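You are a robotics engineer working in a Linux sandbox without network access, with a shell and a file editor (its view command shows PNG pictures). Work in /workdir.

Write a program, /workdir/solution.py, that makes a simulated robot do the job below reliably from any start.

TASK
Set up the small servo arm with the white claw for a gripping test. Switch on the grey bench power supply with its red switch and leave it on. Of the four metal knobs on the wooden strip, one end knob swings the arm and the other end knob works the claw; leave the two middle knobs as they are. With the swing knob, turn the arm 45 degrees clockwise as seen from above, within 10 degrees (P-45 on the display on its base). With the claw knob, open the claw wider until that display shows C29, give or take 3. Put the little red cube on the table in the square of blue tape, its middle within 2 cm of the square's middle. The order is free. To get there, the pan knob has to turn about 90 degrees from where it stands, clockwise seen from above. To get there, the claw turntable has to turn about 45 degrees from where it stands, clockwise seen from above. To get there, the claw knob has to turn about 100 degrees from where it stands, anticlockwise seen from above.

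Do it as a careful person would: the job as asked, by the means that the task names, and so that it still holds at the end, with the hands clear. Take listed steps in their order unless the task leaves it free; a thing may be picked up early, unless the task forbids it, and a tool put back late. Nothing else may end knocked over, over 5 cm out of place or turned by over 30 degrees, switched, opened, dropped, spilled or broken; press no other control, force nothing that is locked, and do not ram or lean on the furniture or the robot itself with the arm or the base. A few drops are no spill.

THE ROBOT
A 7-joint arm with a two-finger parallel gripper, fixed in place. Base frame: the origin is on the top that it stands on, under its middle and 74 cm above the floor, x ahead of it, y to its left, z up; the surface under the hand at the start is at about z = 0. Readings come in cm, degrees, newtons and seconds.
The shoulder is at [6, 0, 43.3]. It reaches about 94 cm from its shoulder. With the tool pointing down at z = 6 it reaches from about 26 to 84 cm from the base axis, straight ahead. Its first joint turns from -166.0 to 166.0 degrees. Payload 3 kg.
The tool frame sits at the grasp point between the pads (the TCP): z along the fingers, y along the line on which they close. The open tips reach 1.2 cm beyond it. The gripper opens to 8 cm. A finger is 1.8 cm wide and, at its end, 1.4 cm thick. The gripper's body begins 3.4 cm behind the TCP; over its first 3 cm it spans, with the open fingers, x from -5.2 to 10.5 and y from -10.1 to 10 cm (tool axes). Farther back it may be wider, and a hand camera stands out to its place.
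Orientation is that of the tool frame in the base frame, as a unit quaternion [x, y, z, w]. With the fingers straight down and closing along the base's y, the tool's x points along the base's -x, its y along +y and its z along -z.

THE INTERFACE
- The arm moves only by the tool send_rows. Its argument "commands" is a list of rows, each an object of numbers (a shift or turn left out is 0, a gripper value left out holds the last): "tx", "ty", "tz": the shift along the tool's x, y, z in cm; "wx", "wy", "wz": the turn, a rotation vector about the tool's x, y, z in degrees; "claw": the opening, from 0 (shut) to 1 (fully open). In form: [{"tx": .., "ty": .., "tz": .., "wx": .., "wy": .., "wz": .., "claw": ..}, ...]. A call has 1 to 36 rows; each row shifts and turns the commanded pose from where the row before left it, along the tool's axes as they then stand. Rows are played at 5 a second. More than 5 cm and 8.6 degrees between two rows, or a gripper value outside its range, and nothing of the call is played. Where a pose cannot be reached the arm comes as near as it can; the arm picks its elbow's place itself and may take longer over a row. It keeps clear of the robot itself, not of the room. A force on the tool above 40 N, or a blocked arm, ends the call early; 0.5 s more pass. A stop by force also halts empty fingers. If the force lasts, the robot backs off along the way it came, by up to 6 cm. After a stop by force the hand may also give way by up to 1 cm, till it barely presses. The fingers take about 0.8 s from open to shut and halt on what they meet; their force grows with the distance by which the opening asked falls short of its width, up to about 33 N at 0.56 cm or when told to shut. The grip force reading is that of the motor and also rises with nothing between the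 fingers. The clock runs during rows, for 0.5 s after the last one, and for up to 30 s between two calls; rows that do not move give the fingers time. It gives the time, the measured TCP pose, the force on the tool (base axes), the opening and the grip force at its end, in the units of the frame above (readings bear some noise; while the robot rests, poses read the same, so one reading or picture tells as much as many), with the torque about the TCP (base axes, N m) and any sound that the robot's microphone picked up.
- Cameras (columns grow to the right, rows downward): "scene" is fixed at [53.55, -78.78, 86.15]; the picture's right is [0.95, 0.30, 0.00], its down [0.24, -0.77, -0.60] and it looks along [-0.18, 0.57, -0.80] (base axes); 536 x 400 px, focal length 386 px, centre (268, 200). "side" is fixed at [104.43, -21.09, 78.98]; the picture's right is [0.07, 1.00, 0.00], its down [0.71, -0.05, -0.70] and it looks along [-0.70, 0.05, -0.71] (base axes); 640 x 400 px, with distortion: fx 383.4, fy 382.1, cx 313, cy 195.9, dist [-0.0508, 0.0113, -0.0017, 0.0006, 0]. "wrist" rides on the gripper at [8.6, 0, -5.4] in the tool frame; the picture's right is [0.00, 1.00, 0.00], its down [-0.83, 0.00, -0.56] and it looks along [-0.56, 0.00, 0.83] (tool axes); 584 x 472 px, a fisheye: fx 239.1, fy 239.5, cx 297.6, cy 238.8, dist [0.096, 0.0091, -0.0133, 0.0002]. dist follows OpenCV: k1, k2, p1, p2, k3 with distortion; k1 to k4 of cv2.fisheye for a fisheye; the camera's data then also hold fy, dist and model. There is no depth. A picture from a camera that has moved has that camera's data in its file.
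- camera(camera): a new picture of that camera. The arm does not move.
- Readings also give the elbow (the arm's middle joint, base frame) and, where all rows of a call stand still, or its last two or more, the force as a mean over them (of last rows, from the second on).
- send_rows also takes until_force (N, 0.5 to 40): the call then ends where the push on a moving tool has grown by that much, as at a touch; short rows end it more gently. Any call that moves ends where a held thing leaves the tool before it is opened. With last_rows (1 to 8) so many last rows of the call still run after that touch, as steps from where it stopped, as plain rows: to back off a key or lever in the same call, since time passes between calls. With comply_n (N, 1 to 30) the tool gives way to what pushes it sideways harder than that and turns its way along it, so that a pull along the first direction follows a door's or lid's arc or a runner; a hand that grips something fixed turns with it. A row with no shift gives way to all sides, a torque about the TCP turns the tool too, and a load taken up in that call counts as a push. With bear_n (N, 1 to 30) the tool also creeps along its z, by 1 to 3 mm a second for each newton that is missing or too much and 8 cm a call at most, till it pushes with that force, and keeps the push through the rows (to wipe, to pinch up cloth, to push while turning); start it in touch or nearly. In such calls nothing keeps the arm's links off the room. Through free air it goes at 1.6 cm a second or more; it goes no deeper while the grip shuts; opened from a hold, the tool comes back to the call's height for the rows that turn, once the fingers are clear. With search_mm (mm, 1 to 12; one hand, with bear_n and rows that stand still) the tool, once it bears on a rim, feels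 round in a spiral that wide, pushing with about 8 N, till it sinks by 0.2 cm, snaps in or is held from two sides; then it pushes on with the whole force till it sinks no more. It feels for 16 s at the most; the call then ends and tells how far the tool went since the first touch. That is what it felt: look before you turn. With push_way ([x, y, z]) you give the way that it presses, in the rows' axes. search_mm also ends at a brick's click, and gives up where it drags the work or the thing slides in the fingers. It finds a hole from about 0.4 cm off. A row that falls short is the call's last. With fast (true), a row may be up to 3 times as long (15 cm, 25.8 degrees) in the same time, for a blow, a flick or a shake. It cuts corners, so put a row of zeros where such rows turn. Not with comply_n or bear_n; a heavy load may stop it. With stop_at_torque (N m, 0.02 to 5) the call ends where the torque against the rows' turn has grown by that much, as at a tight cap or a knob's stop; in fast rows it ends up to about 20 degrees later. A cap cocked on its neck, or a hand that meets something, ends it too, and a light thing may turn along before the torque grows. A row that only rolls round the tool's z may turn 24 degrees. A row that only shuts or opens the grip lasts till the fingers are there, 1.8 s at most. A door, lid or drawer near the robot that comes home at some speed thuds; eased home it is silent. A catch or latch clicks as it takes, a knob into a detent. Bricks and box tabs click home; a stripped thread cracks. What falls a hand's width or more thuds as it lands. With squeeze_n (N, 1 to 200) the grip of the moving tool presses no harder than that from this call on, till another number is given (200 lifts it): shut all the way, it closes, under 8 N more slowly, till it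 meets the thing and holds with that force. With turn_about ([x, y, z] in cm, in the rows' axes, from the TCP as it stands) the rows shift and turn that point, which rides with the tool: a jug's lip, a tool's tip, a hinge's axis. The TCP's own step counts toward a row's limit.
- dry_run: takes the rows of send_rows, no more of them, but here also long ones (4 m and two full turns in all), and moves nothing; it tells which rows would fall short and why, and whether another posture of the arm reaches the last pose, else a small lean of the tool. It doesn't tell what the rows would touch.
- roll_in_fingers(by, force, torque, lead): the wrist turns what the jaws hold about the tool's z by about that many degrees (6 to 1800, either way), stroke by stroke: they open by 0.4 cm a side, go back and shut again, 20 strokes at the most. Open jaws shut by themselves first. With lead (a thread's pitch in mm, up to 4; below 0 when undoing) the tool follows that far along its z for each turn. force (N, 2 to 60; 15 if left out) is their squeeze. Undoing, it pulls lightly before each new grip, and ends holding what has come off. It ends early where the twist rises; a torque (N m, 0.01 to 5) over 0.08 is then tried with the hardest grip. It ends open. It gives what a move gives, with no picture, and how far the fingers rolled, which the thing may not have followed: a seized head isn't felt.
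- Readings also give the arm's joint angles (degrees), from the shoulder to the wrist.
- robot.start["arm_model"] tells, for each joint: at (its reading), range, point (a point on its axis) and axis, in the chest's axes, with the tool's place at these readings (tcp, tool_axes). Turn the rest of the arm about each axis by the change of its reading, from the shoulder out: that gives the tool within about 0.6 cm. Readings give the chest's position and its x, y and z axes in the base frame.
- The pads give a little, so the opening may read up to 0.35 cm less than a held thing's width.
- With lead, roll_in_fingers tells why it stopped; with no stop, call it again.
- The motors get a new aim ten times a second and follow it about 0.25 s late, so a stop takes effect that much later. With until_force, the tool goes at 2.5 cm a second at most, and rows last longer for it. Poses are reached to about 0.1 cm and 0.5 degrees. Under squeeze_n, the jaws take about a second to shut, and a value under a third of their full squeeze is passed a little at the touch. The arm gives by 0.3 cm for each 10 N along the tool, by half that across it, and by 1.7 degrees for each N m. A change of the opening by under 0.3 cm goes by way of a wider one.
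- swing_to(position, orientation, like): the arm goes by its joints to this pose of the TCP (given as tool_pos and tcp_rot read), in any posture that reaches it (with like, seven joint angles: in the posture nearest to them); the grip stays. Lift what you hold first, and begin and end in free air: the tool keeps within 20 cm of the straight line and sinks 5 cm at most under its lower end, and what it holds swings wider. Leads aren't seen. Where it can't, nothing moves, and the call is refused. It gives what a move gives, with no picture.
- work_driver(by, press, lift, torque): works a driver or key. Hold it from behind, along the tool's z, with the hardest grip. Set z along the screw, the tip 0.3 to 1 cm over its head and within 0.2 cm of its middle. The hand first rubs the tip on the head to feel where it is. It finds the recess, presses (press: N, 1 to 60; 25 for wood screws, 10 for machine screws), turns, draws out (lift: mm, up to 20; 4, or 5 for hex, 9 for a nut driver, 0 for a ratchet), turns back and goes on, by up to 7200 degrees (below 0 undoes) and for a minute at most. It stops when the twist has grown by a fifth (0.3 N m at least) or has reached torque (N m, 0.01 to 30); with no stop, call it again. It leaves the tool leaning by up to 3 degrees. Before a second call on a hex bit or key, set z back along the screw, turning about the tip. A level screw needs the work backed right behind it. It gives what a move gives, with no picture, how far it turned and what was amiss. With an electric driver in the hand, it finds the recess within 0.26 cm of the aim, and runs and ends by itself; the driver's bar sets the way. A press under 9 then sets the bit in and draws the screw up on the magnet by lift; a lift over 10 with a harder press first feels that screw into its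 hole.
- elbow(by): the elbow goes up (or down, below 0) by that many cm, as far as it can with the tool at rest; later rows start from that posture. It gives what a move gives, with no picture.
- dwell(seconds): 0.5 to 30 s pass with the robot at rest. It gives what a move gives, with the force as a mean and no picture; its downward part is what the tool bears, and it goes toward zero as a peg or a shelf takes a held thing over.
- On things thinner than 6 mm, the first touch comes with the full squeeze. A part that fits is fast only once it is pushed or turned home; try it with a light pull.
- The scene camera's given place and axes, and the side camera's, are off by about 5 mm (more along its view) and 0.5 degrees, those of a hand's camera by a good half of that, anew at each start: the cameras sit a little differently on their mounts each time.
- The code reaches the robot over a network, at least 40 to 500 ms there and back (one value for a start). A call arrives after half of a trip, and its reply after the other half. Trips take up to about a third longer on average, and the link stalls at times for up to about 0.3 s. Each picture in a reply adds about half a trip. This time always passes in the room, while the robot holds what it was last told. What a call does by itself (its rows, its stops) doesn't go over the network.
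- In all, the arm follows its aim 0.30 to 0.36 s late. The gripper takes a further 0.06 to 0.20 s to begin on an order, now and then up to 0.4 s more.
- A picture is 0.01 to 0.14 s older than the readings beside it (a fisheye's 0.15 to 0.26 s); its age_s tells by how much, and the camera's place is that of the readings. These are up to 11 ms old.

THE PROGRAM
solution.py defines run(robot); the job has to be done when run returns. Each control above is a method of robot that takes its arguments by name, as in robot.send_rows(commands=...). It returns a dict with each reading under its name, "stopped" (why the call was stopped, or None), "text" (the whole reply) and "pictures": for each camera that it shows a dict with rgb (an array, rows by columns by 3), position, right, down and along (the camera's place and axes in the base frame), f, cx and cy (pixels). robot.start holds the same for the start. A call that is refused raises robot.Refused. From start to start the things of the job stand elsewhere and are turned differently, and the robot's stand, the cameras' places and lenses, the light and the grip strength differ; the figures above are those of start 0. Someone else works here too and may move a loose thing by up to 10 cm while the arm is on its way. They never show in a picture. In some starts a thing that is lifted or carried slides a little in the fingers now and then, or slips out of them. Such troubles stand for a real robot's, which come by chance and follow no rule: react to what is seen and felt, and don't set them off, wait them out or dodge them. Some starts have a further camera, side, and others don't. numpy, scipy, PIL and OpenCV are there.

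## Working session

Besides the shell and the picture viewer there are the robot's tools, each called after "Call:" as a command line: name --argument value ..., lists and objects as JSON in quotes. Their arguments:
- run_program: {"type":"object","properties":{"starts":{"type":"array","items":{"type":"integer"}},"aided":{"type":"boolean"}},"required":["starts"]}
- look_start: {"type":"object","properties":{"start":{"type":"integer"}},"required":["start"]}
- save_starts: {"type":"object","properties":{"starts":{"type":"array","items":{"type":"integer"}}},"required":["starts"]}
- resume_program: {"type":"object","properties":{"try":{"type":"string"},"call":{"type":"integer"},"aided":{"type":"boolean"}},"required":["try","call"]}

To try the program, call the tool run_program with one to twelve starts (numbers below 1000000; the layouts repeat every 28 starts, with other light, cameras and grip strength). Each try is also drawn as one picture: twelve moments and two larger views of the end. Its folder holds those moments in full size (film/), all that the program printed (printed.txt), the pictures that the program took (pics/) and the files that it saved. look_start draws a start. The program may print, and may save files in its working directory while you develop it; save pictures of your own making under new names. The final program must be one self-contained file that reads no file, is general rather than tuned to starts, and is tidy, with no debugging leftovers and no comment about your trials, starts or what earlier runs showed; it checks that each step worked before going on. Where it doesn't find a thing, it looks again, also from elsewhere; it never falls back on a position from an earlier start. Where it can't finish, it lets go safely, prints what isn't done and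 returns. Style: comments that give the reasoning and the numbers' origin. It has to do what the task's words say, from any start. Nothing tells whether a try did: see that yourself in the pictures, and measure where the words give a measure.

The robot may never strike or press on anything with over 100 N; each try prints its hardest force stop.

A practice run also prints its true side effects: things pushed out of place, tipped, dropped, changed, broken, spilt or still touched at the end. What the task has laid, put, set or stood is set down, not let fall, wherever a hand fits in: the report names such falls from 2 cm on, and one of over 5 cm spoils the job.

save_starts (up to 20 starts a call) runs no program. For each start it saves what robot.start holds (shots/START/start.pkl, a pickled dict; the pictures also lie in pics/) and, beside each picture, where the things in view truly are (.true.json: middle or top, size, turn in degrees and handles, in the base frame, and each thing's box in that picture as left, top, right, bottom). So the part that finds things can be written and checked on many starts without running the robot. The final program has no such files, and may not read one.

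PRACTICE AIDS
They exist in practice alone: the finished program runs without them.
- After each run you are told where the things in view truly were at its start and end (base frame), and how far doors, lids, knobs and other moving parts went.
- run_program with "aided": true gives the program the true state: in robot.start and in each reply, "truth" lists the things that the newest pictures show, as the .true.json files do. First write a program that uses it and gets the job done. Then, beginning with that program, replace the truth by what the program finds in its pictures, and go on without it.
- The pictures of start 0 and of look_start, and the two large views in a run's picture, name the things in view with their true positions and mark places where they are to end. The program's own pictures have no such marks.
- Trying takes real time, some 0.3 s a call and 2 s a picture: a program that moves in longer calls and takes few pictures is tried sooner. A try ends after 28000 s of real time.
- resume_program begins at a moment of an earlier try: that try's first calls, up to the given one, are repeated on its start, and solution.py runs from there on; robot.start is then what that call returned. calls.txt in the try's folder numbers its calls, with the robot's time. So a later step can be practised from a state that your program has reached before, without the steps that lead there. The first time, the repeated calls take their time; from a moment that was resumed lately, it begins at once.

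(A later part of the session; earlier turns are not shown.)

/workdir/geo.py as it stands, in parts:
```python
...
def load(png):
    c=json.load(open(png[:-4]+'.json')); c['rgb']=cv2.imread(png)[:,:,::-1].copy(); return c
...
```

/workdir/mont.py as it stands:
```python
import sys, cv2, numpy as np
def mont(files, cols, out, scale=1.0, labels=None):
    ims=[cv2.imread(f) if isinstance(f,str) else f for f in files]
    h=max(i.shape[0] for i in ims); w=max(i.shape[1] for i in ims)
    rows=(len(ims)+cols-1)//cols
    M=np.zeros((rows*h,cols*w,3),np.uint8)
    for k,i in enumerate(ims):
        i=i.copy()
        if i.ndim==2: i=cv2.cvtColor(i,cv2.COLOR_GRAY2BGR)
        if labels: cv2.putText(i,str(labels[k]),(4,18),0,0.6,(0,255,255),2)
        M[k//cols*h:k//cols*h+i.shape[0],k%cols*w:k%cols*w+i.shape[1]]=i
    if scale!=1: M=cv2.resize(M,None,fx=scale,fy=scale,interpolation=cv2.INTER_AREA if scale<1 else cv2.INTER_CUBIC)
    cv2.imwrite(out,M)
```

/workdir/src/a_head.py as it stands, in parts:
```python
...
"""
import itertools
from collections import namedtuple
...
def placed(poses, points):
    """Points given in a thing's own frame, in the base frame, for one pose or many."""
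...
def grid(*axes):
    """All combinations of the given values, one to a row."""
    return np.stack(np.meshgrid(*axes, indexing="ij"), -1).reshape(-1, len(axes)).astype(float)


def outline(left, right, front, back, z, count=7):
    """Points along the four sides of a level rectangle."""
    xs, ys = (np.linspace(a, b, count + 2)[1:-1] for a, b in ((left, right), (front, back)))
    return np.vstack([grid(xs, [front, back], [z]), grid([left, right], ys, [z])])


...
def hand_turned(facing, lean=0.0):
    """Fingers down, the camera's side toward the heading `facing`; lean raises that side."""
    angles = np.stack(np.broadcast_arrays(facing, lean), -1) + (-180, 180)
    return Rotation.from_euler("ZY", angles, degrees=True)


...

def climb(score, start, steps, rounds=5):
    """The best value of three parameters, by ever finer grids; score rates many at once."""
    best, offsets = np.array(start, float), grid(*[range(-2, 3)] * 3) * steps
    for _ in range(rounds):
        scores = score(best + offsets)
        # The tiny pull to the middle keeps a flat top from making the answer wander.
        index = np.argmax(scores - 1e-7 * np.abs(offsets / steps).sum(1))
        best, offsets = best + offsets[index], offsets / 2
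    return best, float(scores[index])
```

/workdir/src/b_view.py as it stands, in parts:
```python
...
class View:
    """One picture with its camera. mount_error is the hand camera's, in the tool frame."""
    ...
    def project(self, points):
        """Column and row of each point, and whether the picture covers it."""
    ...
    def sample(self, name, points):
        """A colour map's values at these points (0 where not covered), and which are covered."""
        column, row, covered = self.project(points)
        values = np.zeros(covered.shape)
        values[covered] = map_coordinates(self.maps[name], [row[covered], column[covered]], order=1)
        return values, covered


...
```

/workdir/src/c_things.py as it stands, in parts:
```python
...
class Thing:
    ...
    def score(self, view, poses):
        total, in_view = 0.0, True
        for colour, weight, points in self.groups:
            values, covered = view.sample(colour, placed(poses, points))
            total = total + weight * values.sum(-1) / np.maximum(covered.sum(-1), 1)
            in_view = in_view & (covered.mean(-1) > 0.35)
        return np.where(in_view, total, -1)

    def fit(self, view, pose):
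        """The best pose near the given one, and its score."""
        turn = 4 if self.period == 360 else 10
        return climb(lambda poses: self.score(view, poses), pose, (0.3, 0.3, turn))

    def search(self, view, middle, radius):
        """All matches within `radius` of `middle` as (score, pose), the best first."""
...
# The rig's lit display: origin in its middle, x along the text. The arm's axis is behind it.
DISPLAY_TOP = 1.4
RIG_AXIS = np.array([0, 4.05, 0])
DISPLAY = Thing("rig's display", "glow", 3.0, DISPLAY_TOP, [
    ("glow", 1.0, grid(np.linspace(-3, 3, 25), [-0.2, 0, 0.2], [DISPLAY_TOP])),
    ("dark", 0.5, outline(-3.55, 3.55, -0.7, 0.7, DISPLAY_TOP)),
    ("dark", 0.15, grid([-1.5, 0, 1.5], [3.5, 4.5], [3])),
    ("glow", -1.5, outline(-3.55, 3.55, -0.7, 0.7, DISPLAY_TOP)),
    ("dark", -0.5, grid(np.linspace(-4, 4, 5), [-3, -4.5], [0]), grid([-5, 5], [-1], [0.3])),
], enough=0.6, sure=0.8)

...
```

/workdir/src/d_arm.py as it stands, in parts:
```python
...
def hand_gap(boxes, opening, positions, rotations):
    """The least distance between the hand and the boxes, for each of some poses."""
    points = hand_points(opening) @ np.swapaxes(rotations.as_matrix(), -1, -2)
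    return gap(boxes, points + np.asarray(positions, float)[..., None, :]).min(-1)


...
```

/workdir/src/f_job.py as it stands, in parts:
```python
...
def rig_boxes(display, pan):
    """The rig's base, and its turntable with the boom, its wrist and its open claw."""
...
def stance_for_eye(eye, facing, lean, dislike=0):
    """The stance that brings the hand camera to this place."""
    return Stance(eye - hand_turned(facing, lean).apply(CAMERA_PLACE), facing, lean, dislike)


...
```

View /workdir/runs/006_start0/film.png

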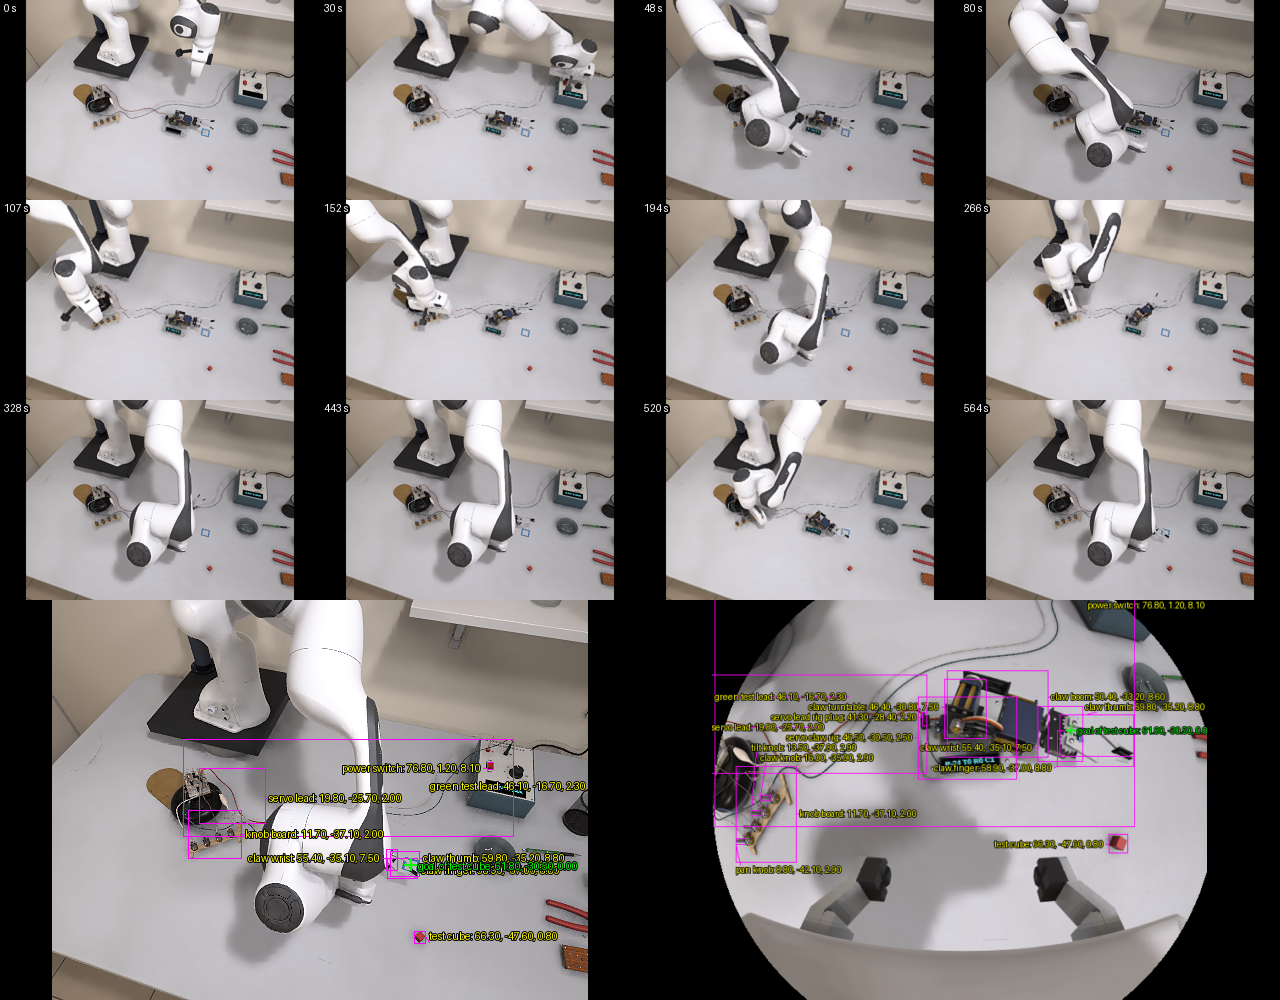

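```bash
cd /workdir; cat > t10.py <<'E'
import sys,time,glob,pickle
exec(''.join(open(f'src/{n}.py').read() for n in ['a_head','b_view','c_things','d_arm']))
from geo import load
from mont import mont
np.set_printoptions(suppress=True,precision=2,linewidth=220)
ME=np.array((-0.09,0.13,-0.07))
def flat(v,pose,w=9,h=3,ppc=60,z=1.4):
    u,t=np.meshgrid((np.arange(int(w*ppc))+.5)/ppc-w/2,h/2-(np.arange(int(h*ppc))+.5)/ppc)
    c,r,_=v.project(placed(pose,np.c_[u.ravel(),t.ravel(),np.full(u.size,z)]))
    return cv2.remap(v.picture['rgb'],c.reshape(u.shape).astype('f4'),r.reshape(u.shape).astype('f4'),cv2.INTER_CUBIC)[:,:,::-1]
if __name__=='__main__':
    ims=[flat(View(load(f'runs/006_start0/pics/{n:03d}_wrist.png'),ME),(46.5,-34.55,0)) for n in (46,50,124,127,185,189,240,244,300,303,39)]
    mont(ims,2,'v/a.png')
E
python3 t10.py
```

```text
(no output)
```

View /workdir/v/a.png

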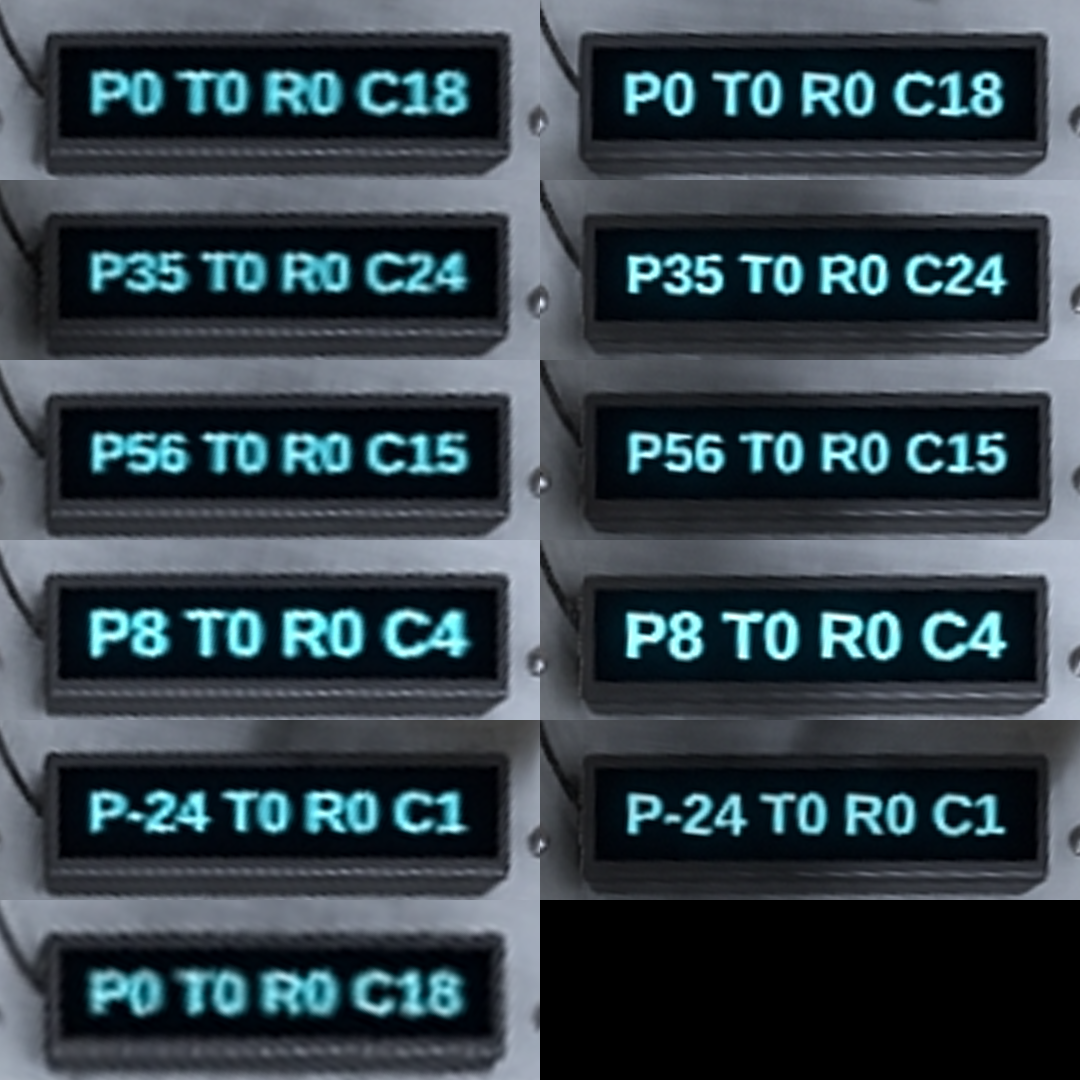

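```bash
cd /workdir; cat > src/c_x_display.py <<'E'

# ---------------------------------------------------------------------------------- the display

# The display's bold sans-serif type in hundredths of its size: each sign's width and its strokes,
# as x, y pairs along their middle lines. The line is always scaled to the same length.
TYPE = {
    "0": (55.6, [28, 64, 17, 60, 12, 48, 11, 34, 12, 21, 17, 9, 28, 5, 39, 9, 44, 21, 45, 34, 44, 48,
                 39, 60, 28, 64]),
    "1": (55.6, [12, 53, 30, 63, 30, 5], [12, 5, 48, 5]),
    "2": (55.6, [11, 53, 17, 62, 28, 64, 39, 61, 44, 51, 39, 40, 17, 21, 10, 6, 47, 6]),
    "3": (55.6, [10, 54, 17, 62, 28, 64, 38, 61, 43, 51, 37, 40, 24, 36, 38, 32, 45, 21, 40, 9, 28, 5,
                 16, 8, 9, 16]),
    "4": (55.6, [39, 6, 39, 63, 35, 63, 7, 20, 50, 19]),
    "5": (55.6, [44, 63, 14, 63, 12, 35, 30, 41, 41, 36, 46, 24, 41, 10, 28, 5, 16, 8, 10, 15]),
    "6": (55.6, [43, 56, 38, 62, 29, 64, 18, 60, 12, 48, 11, 32, 14, 14, 21, 7, 29, 5, 40, 9, 45, 22,
                 41, 35, 30, 40, 19, 37, 12, 28]),
    "7": (55.6, [9, 63, 46, 63, 44, 56, 31, 36, 24, 18, 22, 6]),
    "8": (55.6, [28, 36, 15, 41, 12, 51, 17, 62, 28, 64, 39, 62, 44, 51, 41, 41, 28, 36, 14, 31, 10, 20,
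                 15, 8, 28, 5, 41, 8, 46, 20, 42, 31, 28, 36]),
    "9": (55.6, [12, 13, 17, 7, 26, 5, 38, 9, 44, 21, 45, 37, 42, 55, 35, 62, 27, 64, 16, 60, 10, 47,
                 15, 34, 26, 29, 37, 32, 44, 41]),
    "-": (33.3, [9, 26, 24, 26]),
    "P": (66.7, [14, 6, 14, 63, 42, 63, 53, 58, 56, 47, 52, 35, 42, 30, 14, 30]),
    "T": (61.1, [7, 63, 54, 63], [30, 63, 30, 6]),
    "R": (72.2, [14, 6, 14, 63, 46, 63, 57, 58, 60, 48, 56, 37, 46, 32, 14, 32], [45, 31, 61, 6]),
    "C": (72.2, [62, 52, 54, 61, 39, 64, 22, 59, 13, 47, 11, 34, 14, 20, 23, 9, 39, 5, 54, 9, 63, 19]),
    " ": (27.8,),
}
STROKE, LINE_LENGTH = 12, 6.35
DIGITS = "0123456789"


def standardised(values):
    """With mean 0 and length 1, so that products of two are correlations."""
    values = values - values.mean(-1, keepdims=True)
    return values / (np.linalg.norm(values, axis=-1, keepdims=True) + 1e-9)


def drawn(sign):
    """Points over a sign's cell, and its brightness there, blurred as the camera blurs it."""
    width, *strokes = TYPE[sign]
    border, canvas = 30, np.zeros((130, 130), np.uint8)
    cv2.polylines(canvas, [np.reshape(stroke, (-1, 2)) + border for stroke in strokes],
                  False, 255, STROKE)
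    canvas = cv2.GaussianBlur(canvas.astype(np.float32), (0, 0), 4)
    points = grid(range(3, int(width), 5), range(-8, 80, 5))
    columns, rows = (points + border).astype(int).T
    return points, standardised(canvas[rows, columns])


SIGNS = {sign: drawn(sign) for sign in TYPE if sign != " "}


def match_line(view, poses, pattern):
    """How well a line such as "P-## T# R# C##" fits at each pose, and the best pose's text.

    Also gives the lead of the least certain digit over its runner-up.
    """
    edges = np.cumsum([0] + [TYPE[sign.replace("#", "0")][0] for sign in pattern])
    cells = []
    for sign, left in zip(pattern, edges):
        if sign != " ":
            choices = DIGITS if sign == "#" else sign
            # The line is centred in the display, and the signs are 69 high.
            flat = (SIGNS[choices[0]][0] + (left - edges[-1] / 2, -34.5)) * LINE_LENGTH / edges[-1]
            seen, _ = view.sample("green", placed(poses, np.c_[flat, np.full(len(flat), DISPLAY_TOP)]))
            cells.append((choices, standardised(seen) @ np.array([SIGNS[c][1] for c in choices]).T))
    scores = np.mean([fits.max(1) for _, fits in cells], axis=0)
    best = np.argmax(scores)
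    text = "".join(choices[np.argmax(fits[best])] for choices, fits in cells)
    lead = min(np.diff(np.sort(fits[best]))[-1] for choices, fits in cells if choices == DIGITS)
    return scores, text, lead


def read_display(view, display):
    """The displayed values by their letters, or None where they can't be told for sure."""
    numbers = ("#", "##", "-#", "-##")
    patterns = [f"P{p} T{t} R{r} C{c}" for p, t, r, c in
                itertools.product(numbers, numbers, numbers, numbers[:2])]
    near = display + placed((0, 0, display[2]), grid([-0.12, 0, 0.12], [-0.1, 0, 0.1], [0]))
    patterns.sort(key=lambda pattern: -match_line(view, near, pattern)[0].max())
    fits = [(climb(lambda poses: match_line(view, poses, pattern)[0], display, (0.08, 0.08, 1), 3),
             pattern) for pattern in patterns[:3]]
    (pose, score), pattern = max(fits, key=lambda fit: fit[0][1])
    _, text, lead = match_line(view, pose[None], pattern)
    DEBUG.append((text, score, lead, pose, sorted(f[0][1] for f in fits)[1]))
    if score < 0.75 or lead < 0.02:
        return None
    return {letter: int(number) for letter, number in re.findall(r"([PTRC])(-?\d+)", text)}
DEBUG = []
E
sed -i 's/^import itertools$/import itertools\nimport re/' src/a_head.py
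sed -i 's/\], enough=0.6, sure=0.8)/], enough=0.6, sure=0.8, anchors=(-2.4, -1.2, 0, 1.2, 2.4))/' src/c_things.py
cat > lib.py <<'E'
import glob as _g, sys, time, pickle
exec(''.join(open(f).read() for f in sorted(_g.glob('/workdir/src/[a-f]_*.py'))))
from geo import load, start
from mont import mont
np.set_printoptions(suppress=True,precision=2,linewidth=220)
E
cat > t11.py <<'E'
from lib import *
ME=np.array((-0.09,0.13,-0.07)); ME1=np.array((-0.058,0.25,-0.416))
P=[(load(f'runs/006_start0/pics/{n:03d}_wrist.png'),ME,t) for n,t in zip((46,50,124,127,185,189,240,244,300,303,39),['P0T0R0C18']*2+['P35T0R0C24']*2+['P56T0R0C15']*2+['P8T0R0C4']*2+['P-24T0R0C1']*2+['P0T0R0C18'])]
P+=[(pickle.load(open(f'runs/{n}.pkl','rb')),ME1,t) for n,t in (('004_start1/d0','P0T0R0C18'),('004_start1/d1','P0T0R0C18'),('005_start1/d0','P-44T0R0C29'),('005_start1/d1','P-44T0R0C29'),('005_start1/d2','P-44T0R0C29'))]
rng=np.random.default_rng(0)
for c,me,t in P:
    o=''
    for blur,noise in ((0,0),(0.8,5)):
        c=dict(c)
        if blur: c['rgb']=np.clip(cv2.GaussianBlur(c['rgb'].astype('f4'),(0,0),blur)+rng.normal(0,noise,c['rgb'].shape),0,255).astype('u1')
        v=View(c,me); s,p=DISPLAY.search(v,(46.5,-34.5),10)[0]; t0=time.time(); read_display(v,p); d=DEBUG[-1]
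        o+=f' | {s:.2f} {p-(46.5,-34.55,0)} {d[0]:12s} {"" if d[0]==t else "WRONG"} {d[1]:.2f} ({d[4]:.2f}) lead {d[2]:.3f} {d[3]-(46.5,-34.55,0)} {time.time()-t0:.1f}s'
    print(o)
E
ls src; python3 t11.py
```

```text
a_head.py
b_view.py
c_things.py
c_x_display.py
d_arm.py
f_job.py
 | 1.45 [  0.16  -0.03 358.5 ] P0T0R0C18     0.91 (0.80) lead 0.064 [  0.14  -0.05 360.  ] 0.5s | 1.48 [  0.16  -0.03 358.5 ] P0T0R0C18     0.88 (0.77) lead 0.042 [  0.14  -0.05 360.  ] 0.5s
 | 0.97 [ 1.71 -0.07 -1.  ] P1T0R18C7    WRONG 0.51 (0.48) lead 0.052 [ 1.63 -0.05  0.25] 0.5s | 1.00 [ 1.73 -0.07 -0.75] P1T0R18C7    WRONG 0.51 (0.48) lead 0.080 [ 1.63 -0.05  0.25] 0.5s
 | 1.44 [ 0.02 -0.02  0.5 ] P35T0R0C24    0.89 (0.80) lead 0.098 [ 0.12 -0.04  0.  ] 0.5s | 1.46 [0.04 0.   0.  ] P35T0R0C24    0.84 (0.76) lead 0.059 [ 0.12 -0.04  0.  ] 0.5s
 | 1.42 [-0.02 -0.06  0.  ] P35T0R0C24    0.95 (0.84) lead 0.134 [ 0.1  -0.08  0.  ] 0.5s | 1.44 [-0.04 -0.04 -0.25] P35T0R0C24    0.94 (0.84) lead 0.112 [ 0.1  -0.08  0.  ] 0.5s
 | 1.45 [ 0.17 -0.02 -1.  ] P56T0R0C15    0.89 (0.81) lead 0.070 [ 0.15 -0.06  0.  ] 0.5s | 1.47 [ 0.17 -0.02 -1.  ] P56T0R0C15    0.84 (0.75) lead 0.055 [ 0.13 -0.06  0.  ] 0.5s
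 | 1.40 [ 0.01 -0.04  0.  ] P56T0R0C15    0.95 (0.84) lead 0.063 [ 0.11 -0.06  0.  ] 0.5s | 1.42 [ 0.01 -0.04  0.  ] P56T0R0C15    0.94 (0.83) lead 0.072 [ 0.11 -0.06  0.  ] 0.5s
 | 1.08 [-1.76  0.01 -2.  ] P2T1R0C0     WRONG 0.50 (0.44) lead 0.026 [-1.62 -0.05 -0.25] 0.4s | 1.09 [-1.74  0.02 -2.  ] P2T9R0C0     WRONG 0.50 (0.44) lead 0.017 [-1.6  -0.06  0.  ] 0.4s
 | 1.04 [-1.8  -0.04 -0.5 ] P6T1R0C0     WRONG 0.50 (0.44) lead 0.054 [-1.66 -0.08 -0.75] 0.5s | 1.06 [-1.8  0.  -1.5] P6T1R0C0     WRONG 0.50 (0.45) lead 0.034 [-1.66 -0.08 -0.5 ] 0.5s
 | 1.46 [ 0.11 -0.02  0.5 ] P-24T0R0C1    0.92 (0.81) lead 0.078 [ 0.13 -0.04  0.  ] 0.5s | 1.46 [ 0.09 -0.04 -0.25] P-24T0R0C1    0.88 (0.77) lead 0.040 [ 0.13 -0.04  0.  ] 0.5s
 | 1.39 [ 0.09 -0.09  0.  ] P-24T0R0C1    0.95 (0.84) lead 0.154 [ 0.09 -0.07  0.  ] 0.5s | 1.42 [ 0.09 -0.09  0.  ] P-24T0R0C1    0.95 (0.83) lead 0.134 [ 0.09 -0.07  0.  ] 0.5s
 | 1.49 [ 0.12 -0.02 -1.25] P0T0R0C16    WRONG 0.78 (0.71) lead 0.008 [ 0.08 -0.06  0.  ] 0.5s | 1.51 [ 0.13 -0.02 -1.  ] P6T9R6C86    WRONG 0.71 (0.65) lead 0.001 [ 0.09 -0.06  0.  ] 0.4s
 | 1.47 [-0.08  0.02  0.  ] P0T0R0C18     0.77 (0.70) lead 0.012 [-0.1  -0.    0.25] 0.4s | 1.49 [-0.08  0.02  0.  ] P4T9R6C18    WRONG 0.71 (0.65) lead 0.005 [-0.1  -0.    0.25] 0.4s
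 | 1.45 [-0.05  0.33  1.25] P0T0R0C18     0.80 (0.70) lead 0.021 [-0.03  0.31  0.  ] 0.4s | 1.47 [-0.05  0.34  1.  ] P6T6R6C48    WRONG 0.72 (0.64) lead 0.002 [-0.03  0.3   0.  ] 0.4s
 | 1.45 [0.01 0.12 0.  ] P-44T8R9C29  WRONG 0.72 (0.68) lead 0.004 [ 0.11  0.12 -0.5 ] 0.5s | 1.45 [0.01 0.12 0.  ] P-44T6R6C86  WRONG 0.66 (0.62) lead 0.000 [ 0.11  0.12 -0.5 ] 0.5s
 | 1.46 [ 0.01 -0.02 -1.75] P-44T0R0C29   0.86 (0.79) lead 0.066 [ 0.07 -0.04  0.  ] 0.5s | 1.48 [ 0.18 -0.04 -1.  ] P-44T8R6C29  WRONG 0.79 (0.73) lead 0.007 [ 0.08 -0.04  0.  ] 0.5s
 | 1.44 [ 0.18 -0.04 -0.75] P-44T0R0C29   0.91 (0.82) lead 0.079 [ 0.1  -0.02 -0.25] 0.5s | 1.47 [ 0.18 -0.02 -0.5 ] P-44T0R0C29   0.86 (0.78) lead 0.058 [ 0.1  -0.02 -0.25] 0.5s
```

```bash
cd /workdir; python3 - <<'E'
s=open('/workdir/src/a_head.py').read()
i=s.index('def climb(')
s=s[:i]+'''def climb(score, start, steps, rounds=5):
    """The best value of three parameters, by ever finer grids; score rates many at once."""
    best, offsets = np.array(start, float), grid(*[range(-2, 3)] * 3)
    for fineness in 0.5 ** np.arange(rounds):
        # A grid is moved on while its best point lies on its border.
        for _ in range(4):
            scores = score(best + offsets * steps * fineness)
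            # The tiny pull to the middle keeps a flat top from making the answer wander.
            index = np.argmax(scores - 1e-7 * np.abs(offsets).sum(1))
            best = best + offsets[index] * steps * fineness
            if np.abs(offsets[index]).max() < 2:
                break
    return best, float(scores[index])

'''
open('/workdir/src/a_head.py','w').write(s)
E
cat > t12.py <<'E'
from lib import *
import lib
ME=np.array((-0.09,0.13,-0.07)); ME1=np.array((-0.058,0.25,-0.416))
P=[(load(f'runs/006_start0/pics/{n:03d}_wrist.png'),ME,t) for n,t in zip((46,50,124,127,185,189,240,244,300,303,39),['P# T# R# C##']*2+['P## T# R# C##']*4+['P# T# R# C#']*2+['P-## T# R# C#']*2+['P# T# R# C##'])]
P+=[(pickle.load(open(f'runs/{n}.pkl','rb')),ME1,t) for n,t in (('004_start1/d0','P# T# R# C##'),('004_start1/d1','P# T# R# C##'),('005_start1/d0','P-## T# R# C##'),('005_start1/d1','P-## T# R# C##'),('005_start1/d2','P-## T# R# C##'))]
for c,me,t in P:
    v=View(c,me); s,p=DISPLAY.search(v,(46.5,-34.5),10)[0]; R=[]
    for L in np.arange(6.2,6.55,0.025):
        lib.LINE_LENGTH=L
        q,sc=climb(lambda poses: match_line(v,poses,t)[0],p,(0.08,0.08,1),4); R.append((sc,L,q))
    sc,L,q=max(R,key=lambda r:r[0]); print(v.eye-(46.5,-34.55,0),'%.2f %.3f %.3f'%(s,sc,L),q-(46.5,-34.55,0))
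E
python3 t12.py
```

```text
[-3.48 -6.43 14.6 ] 1.45 0.931 6.300 [  0.14  -0.05 360.  ]
[-1.24 -4.69 11.9 ] 0.97 0.510 6.225 [ 1.62 -0.05  0.25]
[-3.36 -6.67 14.56] 1.44 0.920 6.275 [ 0.13 -0.04  0.  ]
[-1.38 -4.39 11.92] 1.42 0.959 6.325 [ 0.09 -0.08  0.  ]
[-3.36 -6.55 14.63] 1.45 0.917 6.275 [ 0.14 -0.05  0.  ]
[-1.15 -4.69 11.97] 1.40 0.959 6.325 [ 0.11 -0.05  0.  ]
[-3.42 -6.44 14.49] 1.08 0.504 6.375 [-1.62 -0.05 -0.25]
[-1.42 -4.64 12.15] 1.04 0.514 6.450 [-1.68 -0.07 -0.88]
[-3.29 -6.68 14.54] 1.46 0.936 6.300 [ 0.12 -0.03  0.  ]
[-1.45 -4.59 11.86] 1.39 0.963 6.325 [ 0.08 -0.07 -0.12]
[-3.97 -9.93 25.06] 1.49 0.875 6.200 [ 0.08 -0.05  0.  ]
[-0.37 -6.91 23.9 ] 1.47 0.841 6.200 [-0.1  -0.    0.12]
[ -0.3  -13.71  15.82] 1.45 0.829 6.275 [-0.03  0.31  0.  ]
[ -7.21 -11.43  20.87] 1.45 0.761 6.225 [ 0.1   0.11 -0.5 ]
[-2.64 -7.44 17.45] 1.46 0.876 6.300 [ 0.07 -0.04 -0.12]
[-2.69 -7.31 13.3 ] 1.44 0.913 6.375 [ 0.11 -0.01 -0.25]
```

```bash
cd /workdir; python3 - <<'E'
s=open('/workdir/src/c_things.py').read()
s=s.replace("anchors=(-2.4, -1.2, 0, 1.2, 2.4))","anchors=np.arange(-2.8, 2.9, 0.4))")
s=s.replace("DISPLAY_TOP = 1.4","DISPLAY_TOP = 1.8").replace("[0, 4.05, 0]","[0, 4.3, 0]").replace("outline(-3.55, 3.55, -0.7, 0.7","outline(-3.45, 3.45, -0.68, 0.68").replace("np.linspace(-3, 3, 25)","np.linspace(-2.9, 2.9, 25)")
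open('/workdir/src/c_things.py','w').write(s)
s=open('/workdir/src/c_x_display.py').read()
s=s.replace("12, 6.35","12, 6.09")
open('/workdir/src/c_x_display.py','w').write(s)
E
sed -i 's/-34.55/-34.8/g' t11.py; python3 t11.py
```

```text
 | 1.45 [ 0.04  0.04 -1.25] P0T0R0C18     0.93 (0.80) lead 0.078 [0.02 0.   0.  ] 0.5s | 1.48 [ 0.04  0.04 -1.25] P0T0R0C18     0.89 (0.77) lead 0.052 [0.02 0.   0.  ] 0.5s
 | 1.36 [-0.06  0.03 -0.75] P0T0R0C18     0.96 (0.82) lead 0.090 [-0.    0.01  0.  ] 0.5s | 1.40 [-0.06  0.03 -0.75] P0T0R0C18     0.96 (0.82) lead 0.081 [-0.    0.01  0.  ] 0.5s
 | 1.43 [-0.09  0.04 -0.25] P35T0R0C24    0.92 (0.82) lead 0.116 [0.01 0.   0.  ] 0.5s | 1.45 [-0.05  0.04 -1.  ] P35T0R0C24    0.87 (0.77) lead 0.075 [0.01 0.   0.  ] 0.5s
 | 1.40 [-0.09  0.04  0.  ] P35T0R0C24    0.96 (0.85) lead 0.157 [0.03 0.   0.  ] 0.5s | 1.43 [ 0.1   0.04 -1.25] P35T0R0C24    0.95 (0.69) lead 0.127 [0.04 0.   0.  ] 0.5s
 | 1.44 [ 0.06  0.04 -0.75] P56T0R0C15    0.91 (0.81) lead 0.065 [0.04 0.   0.  ] 0.5s | 1.46 [ 0.06  0.04 -0.75] P56T0R0C15    0.87 (0.76) lead 0.061 [0.04 0.   0.  ] 0.5s
 | 1.37 [-0.03  0.04 -0.5 ] P56T0R0C15    0.95 (0.84) lead 0.066 [0.07 0.02 0.  ] 0.5s | 1.40 [ 0.12  0.08 -0.75] P56T0R0C15    0.94 (0.70) lead 0.071 [0.06 0.02 0.  ] 0.5s
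 | 1.43 [-0.06  0.04 -1.75] P8T0R0C4      0.94 (0.62) lead 0.072 [0.02 0.   0.  ] 0.5s | 1.45 [-0.06  0.04 -1.75] P8T0R0C4      0.92 (0.63) lead 0.047 [0.02 0.   0.  ] 0.5s
 | 1.35 [ 0.1   0.03 -1.  ] P8T0R0C4      0.95 (0.58) lead 0.093 [ 0.02 -0.01  0.  ] 0.5s | 1.39 [-0.09  0.03 -1.5 ] P8T0R0C4      0.96 (0.60) lead 0.079 [ 0.01 -0.01  0.  ] 0.5s
 | 1.45 [ 0.03  0.06 -0.75] P-24T0R0C1    0.93 (0.81) lead 0.084 [0.03 0.02 0.  ] 0.5s | 1.46 [ 0.03  0.04 -1.25] P-24T0R0C1    0.89 (0.77) lead 0.048 [0.03 0.02 0.  ] 0.5s
 | 1.37 [ 0.04  0.03 -1.  ] P-24T0R0C1    0.96 (0.84) lead 0.162 [0.02 0.01 0.  ] 0.5s | 1.41 [ 0.04  0.03 -1.  ] P-24T0R0C1    0.96 (0.83) lead 0.146 [0.02 0.01 0.  ] 0.5s
 | 1.48 [ 0.03  0.06 -1.  ] P0T0R0C18     0.87 (0.75) lead 0.060 [0.01 0.04 0.  ] 0.5s | 1.50 [ 0.03  0.06 -1.  ] P6T8R6C18    WRONG 0.76 (0.67) lead 0.000 [0.01 0.04 0.  ] 0.5s
 | 1.46 [-0.09  0.16  0.  ] P0T0R0C18     0.84 (0.73) lead 0.032 [-0.11  0.14  0.  ] 0.5s | 1.48 [-0.09  0.16 -0.25] P8T9R6C18    WRONG 0.75 (0.67) lead 0.002 [-0.11  0.14  0.  ] 0.5s
 | 1.42 [-0.05  0.19 -2.  ] P0T0R0C18     0.82 (0.71) lead 0.026 [-0.03  0.17  0.  ] 0.5s | 1.44 [-0.05  0.21  0.25] P6T6R6C44    WRONG 0.74 (0.64) lead 0.002 [-0.05  0.17  0.  ] 0.5s
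 | 1.43 [-0.16  0.14 -0.25] P-44T8R0C29  WRONG 0.76 (0.69) lead 0.002 [-0.04  0.12 -0.5 ] 0.5s | 1.44 [-0.12  0.16 -0.75] P-44T8R6C49  WRONG 0.68 (0.63) lead 0.000 [-0.04  0.12 -0.5 ] 0.5s
 | 1.45 [-0.12  0.03  0.  ] P-44T0R0C29   0.86 (0.78) lead 0.074 [-0.    0.03 -0.25] 0.5s | 1.47 [-0.12  0.04  0.  ] P-44T8R0C29  WRONG 0.80 (0.72) lead 0.007 [ 0.    0.02 -0.25] 0.5s
 | 1.40 [-0.11  0.03 -0.5 ] P-44T0R0C29   0.89 (0.80) lead 0.077 [ 0.01 -0.01 -0.25] 0.5s | 1.44 [-0.11  0.04  0.  ] P-44T0R0C29   0.85 (0.77) lead 0.058 [ 0.01 -0.02 -0.25] 0.5s
```

```bash
cd /workdir; cat > t13.py <<'E'
from lib import *
disp=np.array([0,0,0.])
for eye,f,l in (((-2.5,-5.5,13.2),75,30),((-3,-5.5,13.2),75,30),((-3.5,-6.5,14.5),75,35),((-1.5,-6.5,13.5),90,30),((-4.5,-4.5,13.2),55,30),((-3,-6,13.2),70,30),((-5,-5,13.2),50,30),((-1.5,-7,14),85,30)):
    st=stance_for_eye(placed(disp,eye),f,l)
    print(eye,f,l,st.position,np.array([min(hand_gap(rig_boxes(disp,p),8,st.position+(0,0,h),hand_turned(f,l)) for h in range(12)) for p in (-70,-60,-50,-45,-20,0,30,50,75)]))
E
python3 t13.py; sed -n '/def ranked/,/return \[(stances/p' src/d_arm.py
```

```text
(-2.5, -5.5, 13.2) 75 30 [ -3.72 -10.06   4.14] [-1.31 -0.77  1.04  1.5   3.29  2.78  2.23  2.54  3.8 ]
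(-3, -5.5, 13.2) 75 30 [ -4.22 -10.06   4.14] [-1.31 -1.02  1.39  1.84  3.46  2.86  2.28  2.68  3.93]
(-3.5, -6.5, 14.5) 75 35 [ -4.51 -10.28   5.07] [-0.52 -0.31  2.43  3.44  4.91  4.35  3.84  4.2   5.33]
(-1.5, -6.5, 13.5) 90 30 [ -1.5  -11.23   4.44] [-1.2  -1.15 -1.01  0.07  3.58  4.22  3.02  2.93  4.12]
(-4.5, -4.5, 13.2) 55 30 [-7.21 -8.37  4.14] [0.38 1.16 2.09 2.5  2.78 1.88 2.22 3.16 2.84]
(-3, -6, 13.2) 70 30 [ -4.62 -10.44   4.14] [-0.89 -0.01  1.72  2.23  4.09  3.2   2.84  3.32  4.24]
(-5, -5, 13.2) 50 30 [-8.04 -8.62  4.14] [0.76 1.88 2.9  3.34 3.32 2.41 2.97 4.02 3.39]
(-1.5, -7, 14) 85 30 [ -1.91 -11.71   4.94] [-1.15 -0.51 -0.22  1.29  4.25  4.66  3.68  3.73  4.82]
    def ranked(self, stances, roll=0.0):
        """The stances that can be reached, each with its best posture, the best first.

        A good posture is near the present one and away from the room and the joints' ends, also
        after the hand has rolled by `roll`.
        """
        if not stances:
            return []
        seeds = self.posture + self.random.normal(0, 45, (48, 7)) * np.linspace(0, 1.5, 48)[:, None]
        which = np.repeat(np.arange(len(stances)), len(seeds))
        positions, facings, leans, dislikes = (np.array(field)[which] for field in zip(*stances))
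        seeds = np.clip(np.tile(seeds, (len(stances), 1)), self.chain.low, self.chain.high)
        postures, reached = self.chain.solve(positions, hand_turned(facings, leans).as_matrix(), seeds)
        margin = np.minimum(self.chain.margin(postures),
                            self.chain.margin(postures + roll * ROLL_JOINT))
        clearance, _ = self.chain.clearance(postures, self.room)
        costs = (dislikes + 0.2 * np.abs(postures - self.posture) @ (1 - 0.7 * ROLL_JOINT)
                 + 3 * np.maximum(25 - margin, 0) + 15 * np.maximum(8 - clearance, 0))
        best = {}
        for index in np.argsort(costs):
            if reached[index] and margin[index] > 5 and clearance[index] > 1.5:
                best.setdefault(which[index], postures[index])
        return [(stances[number], posture) for number, posture in best.items()]
```

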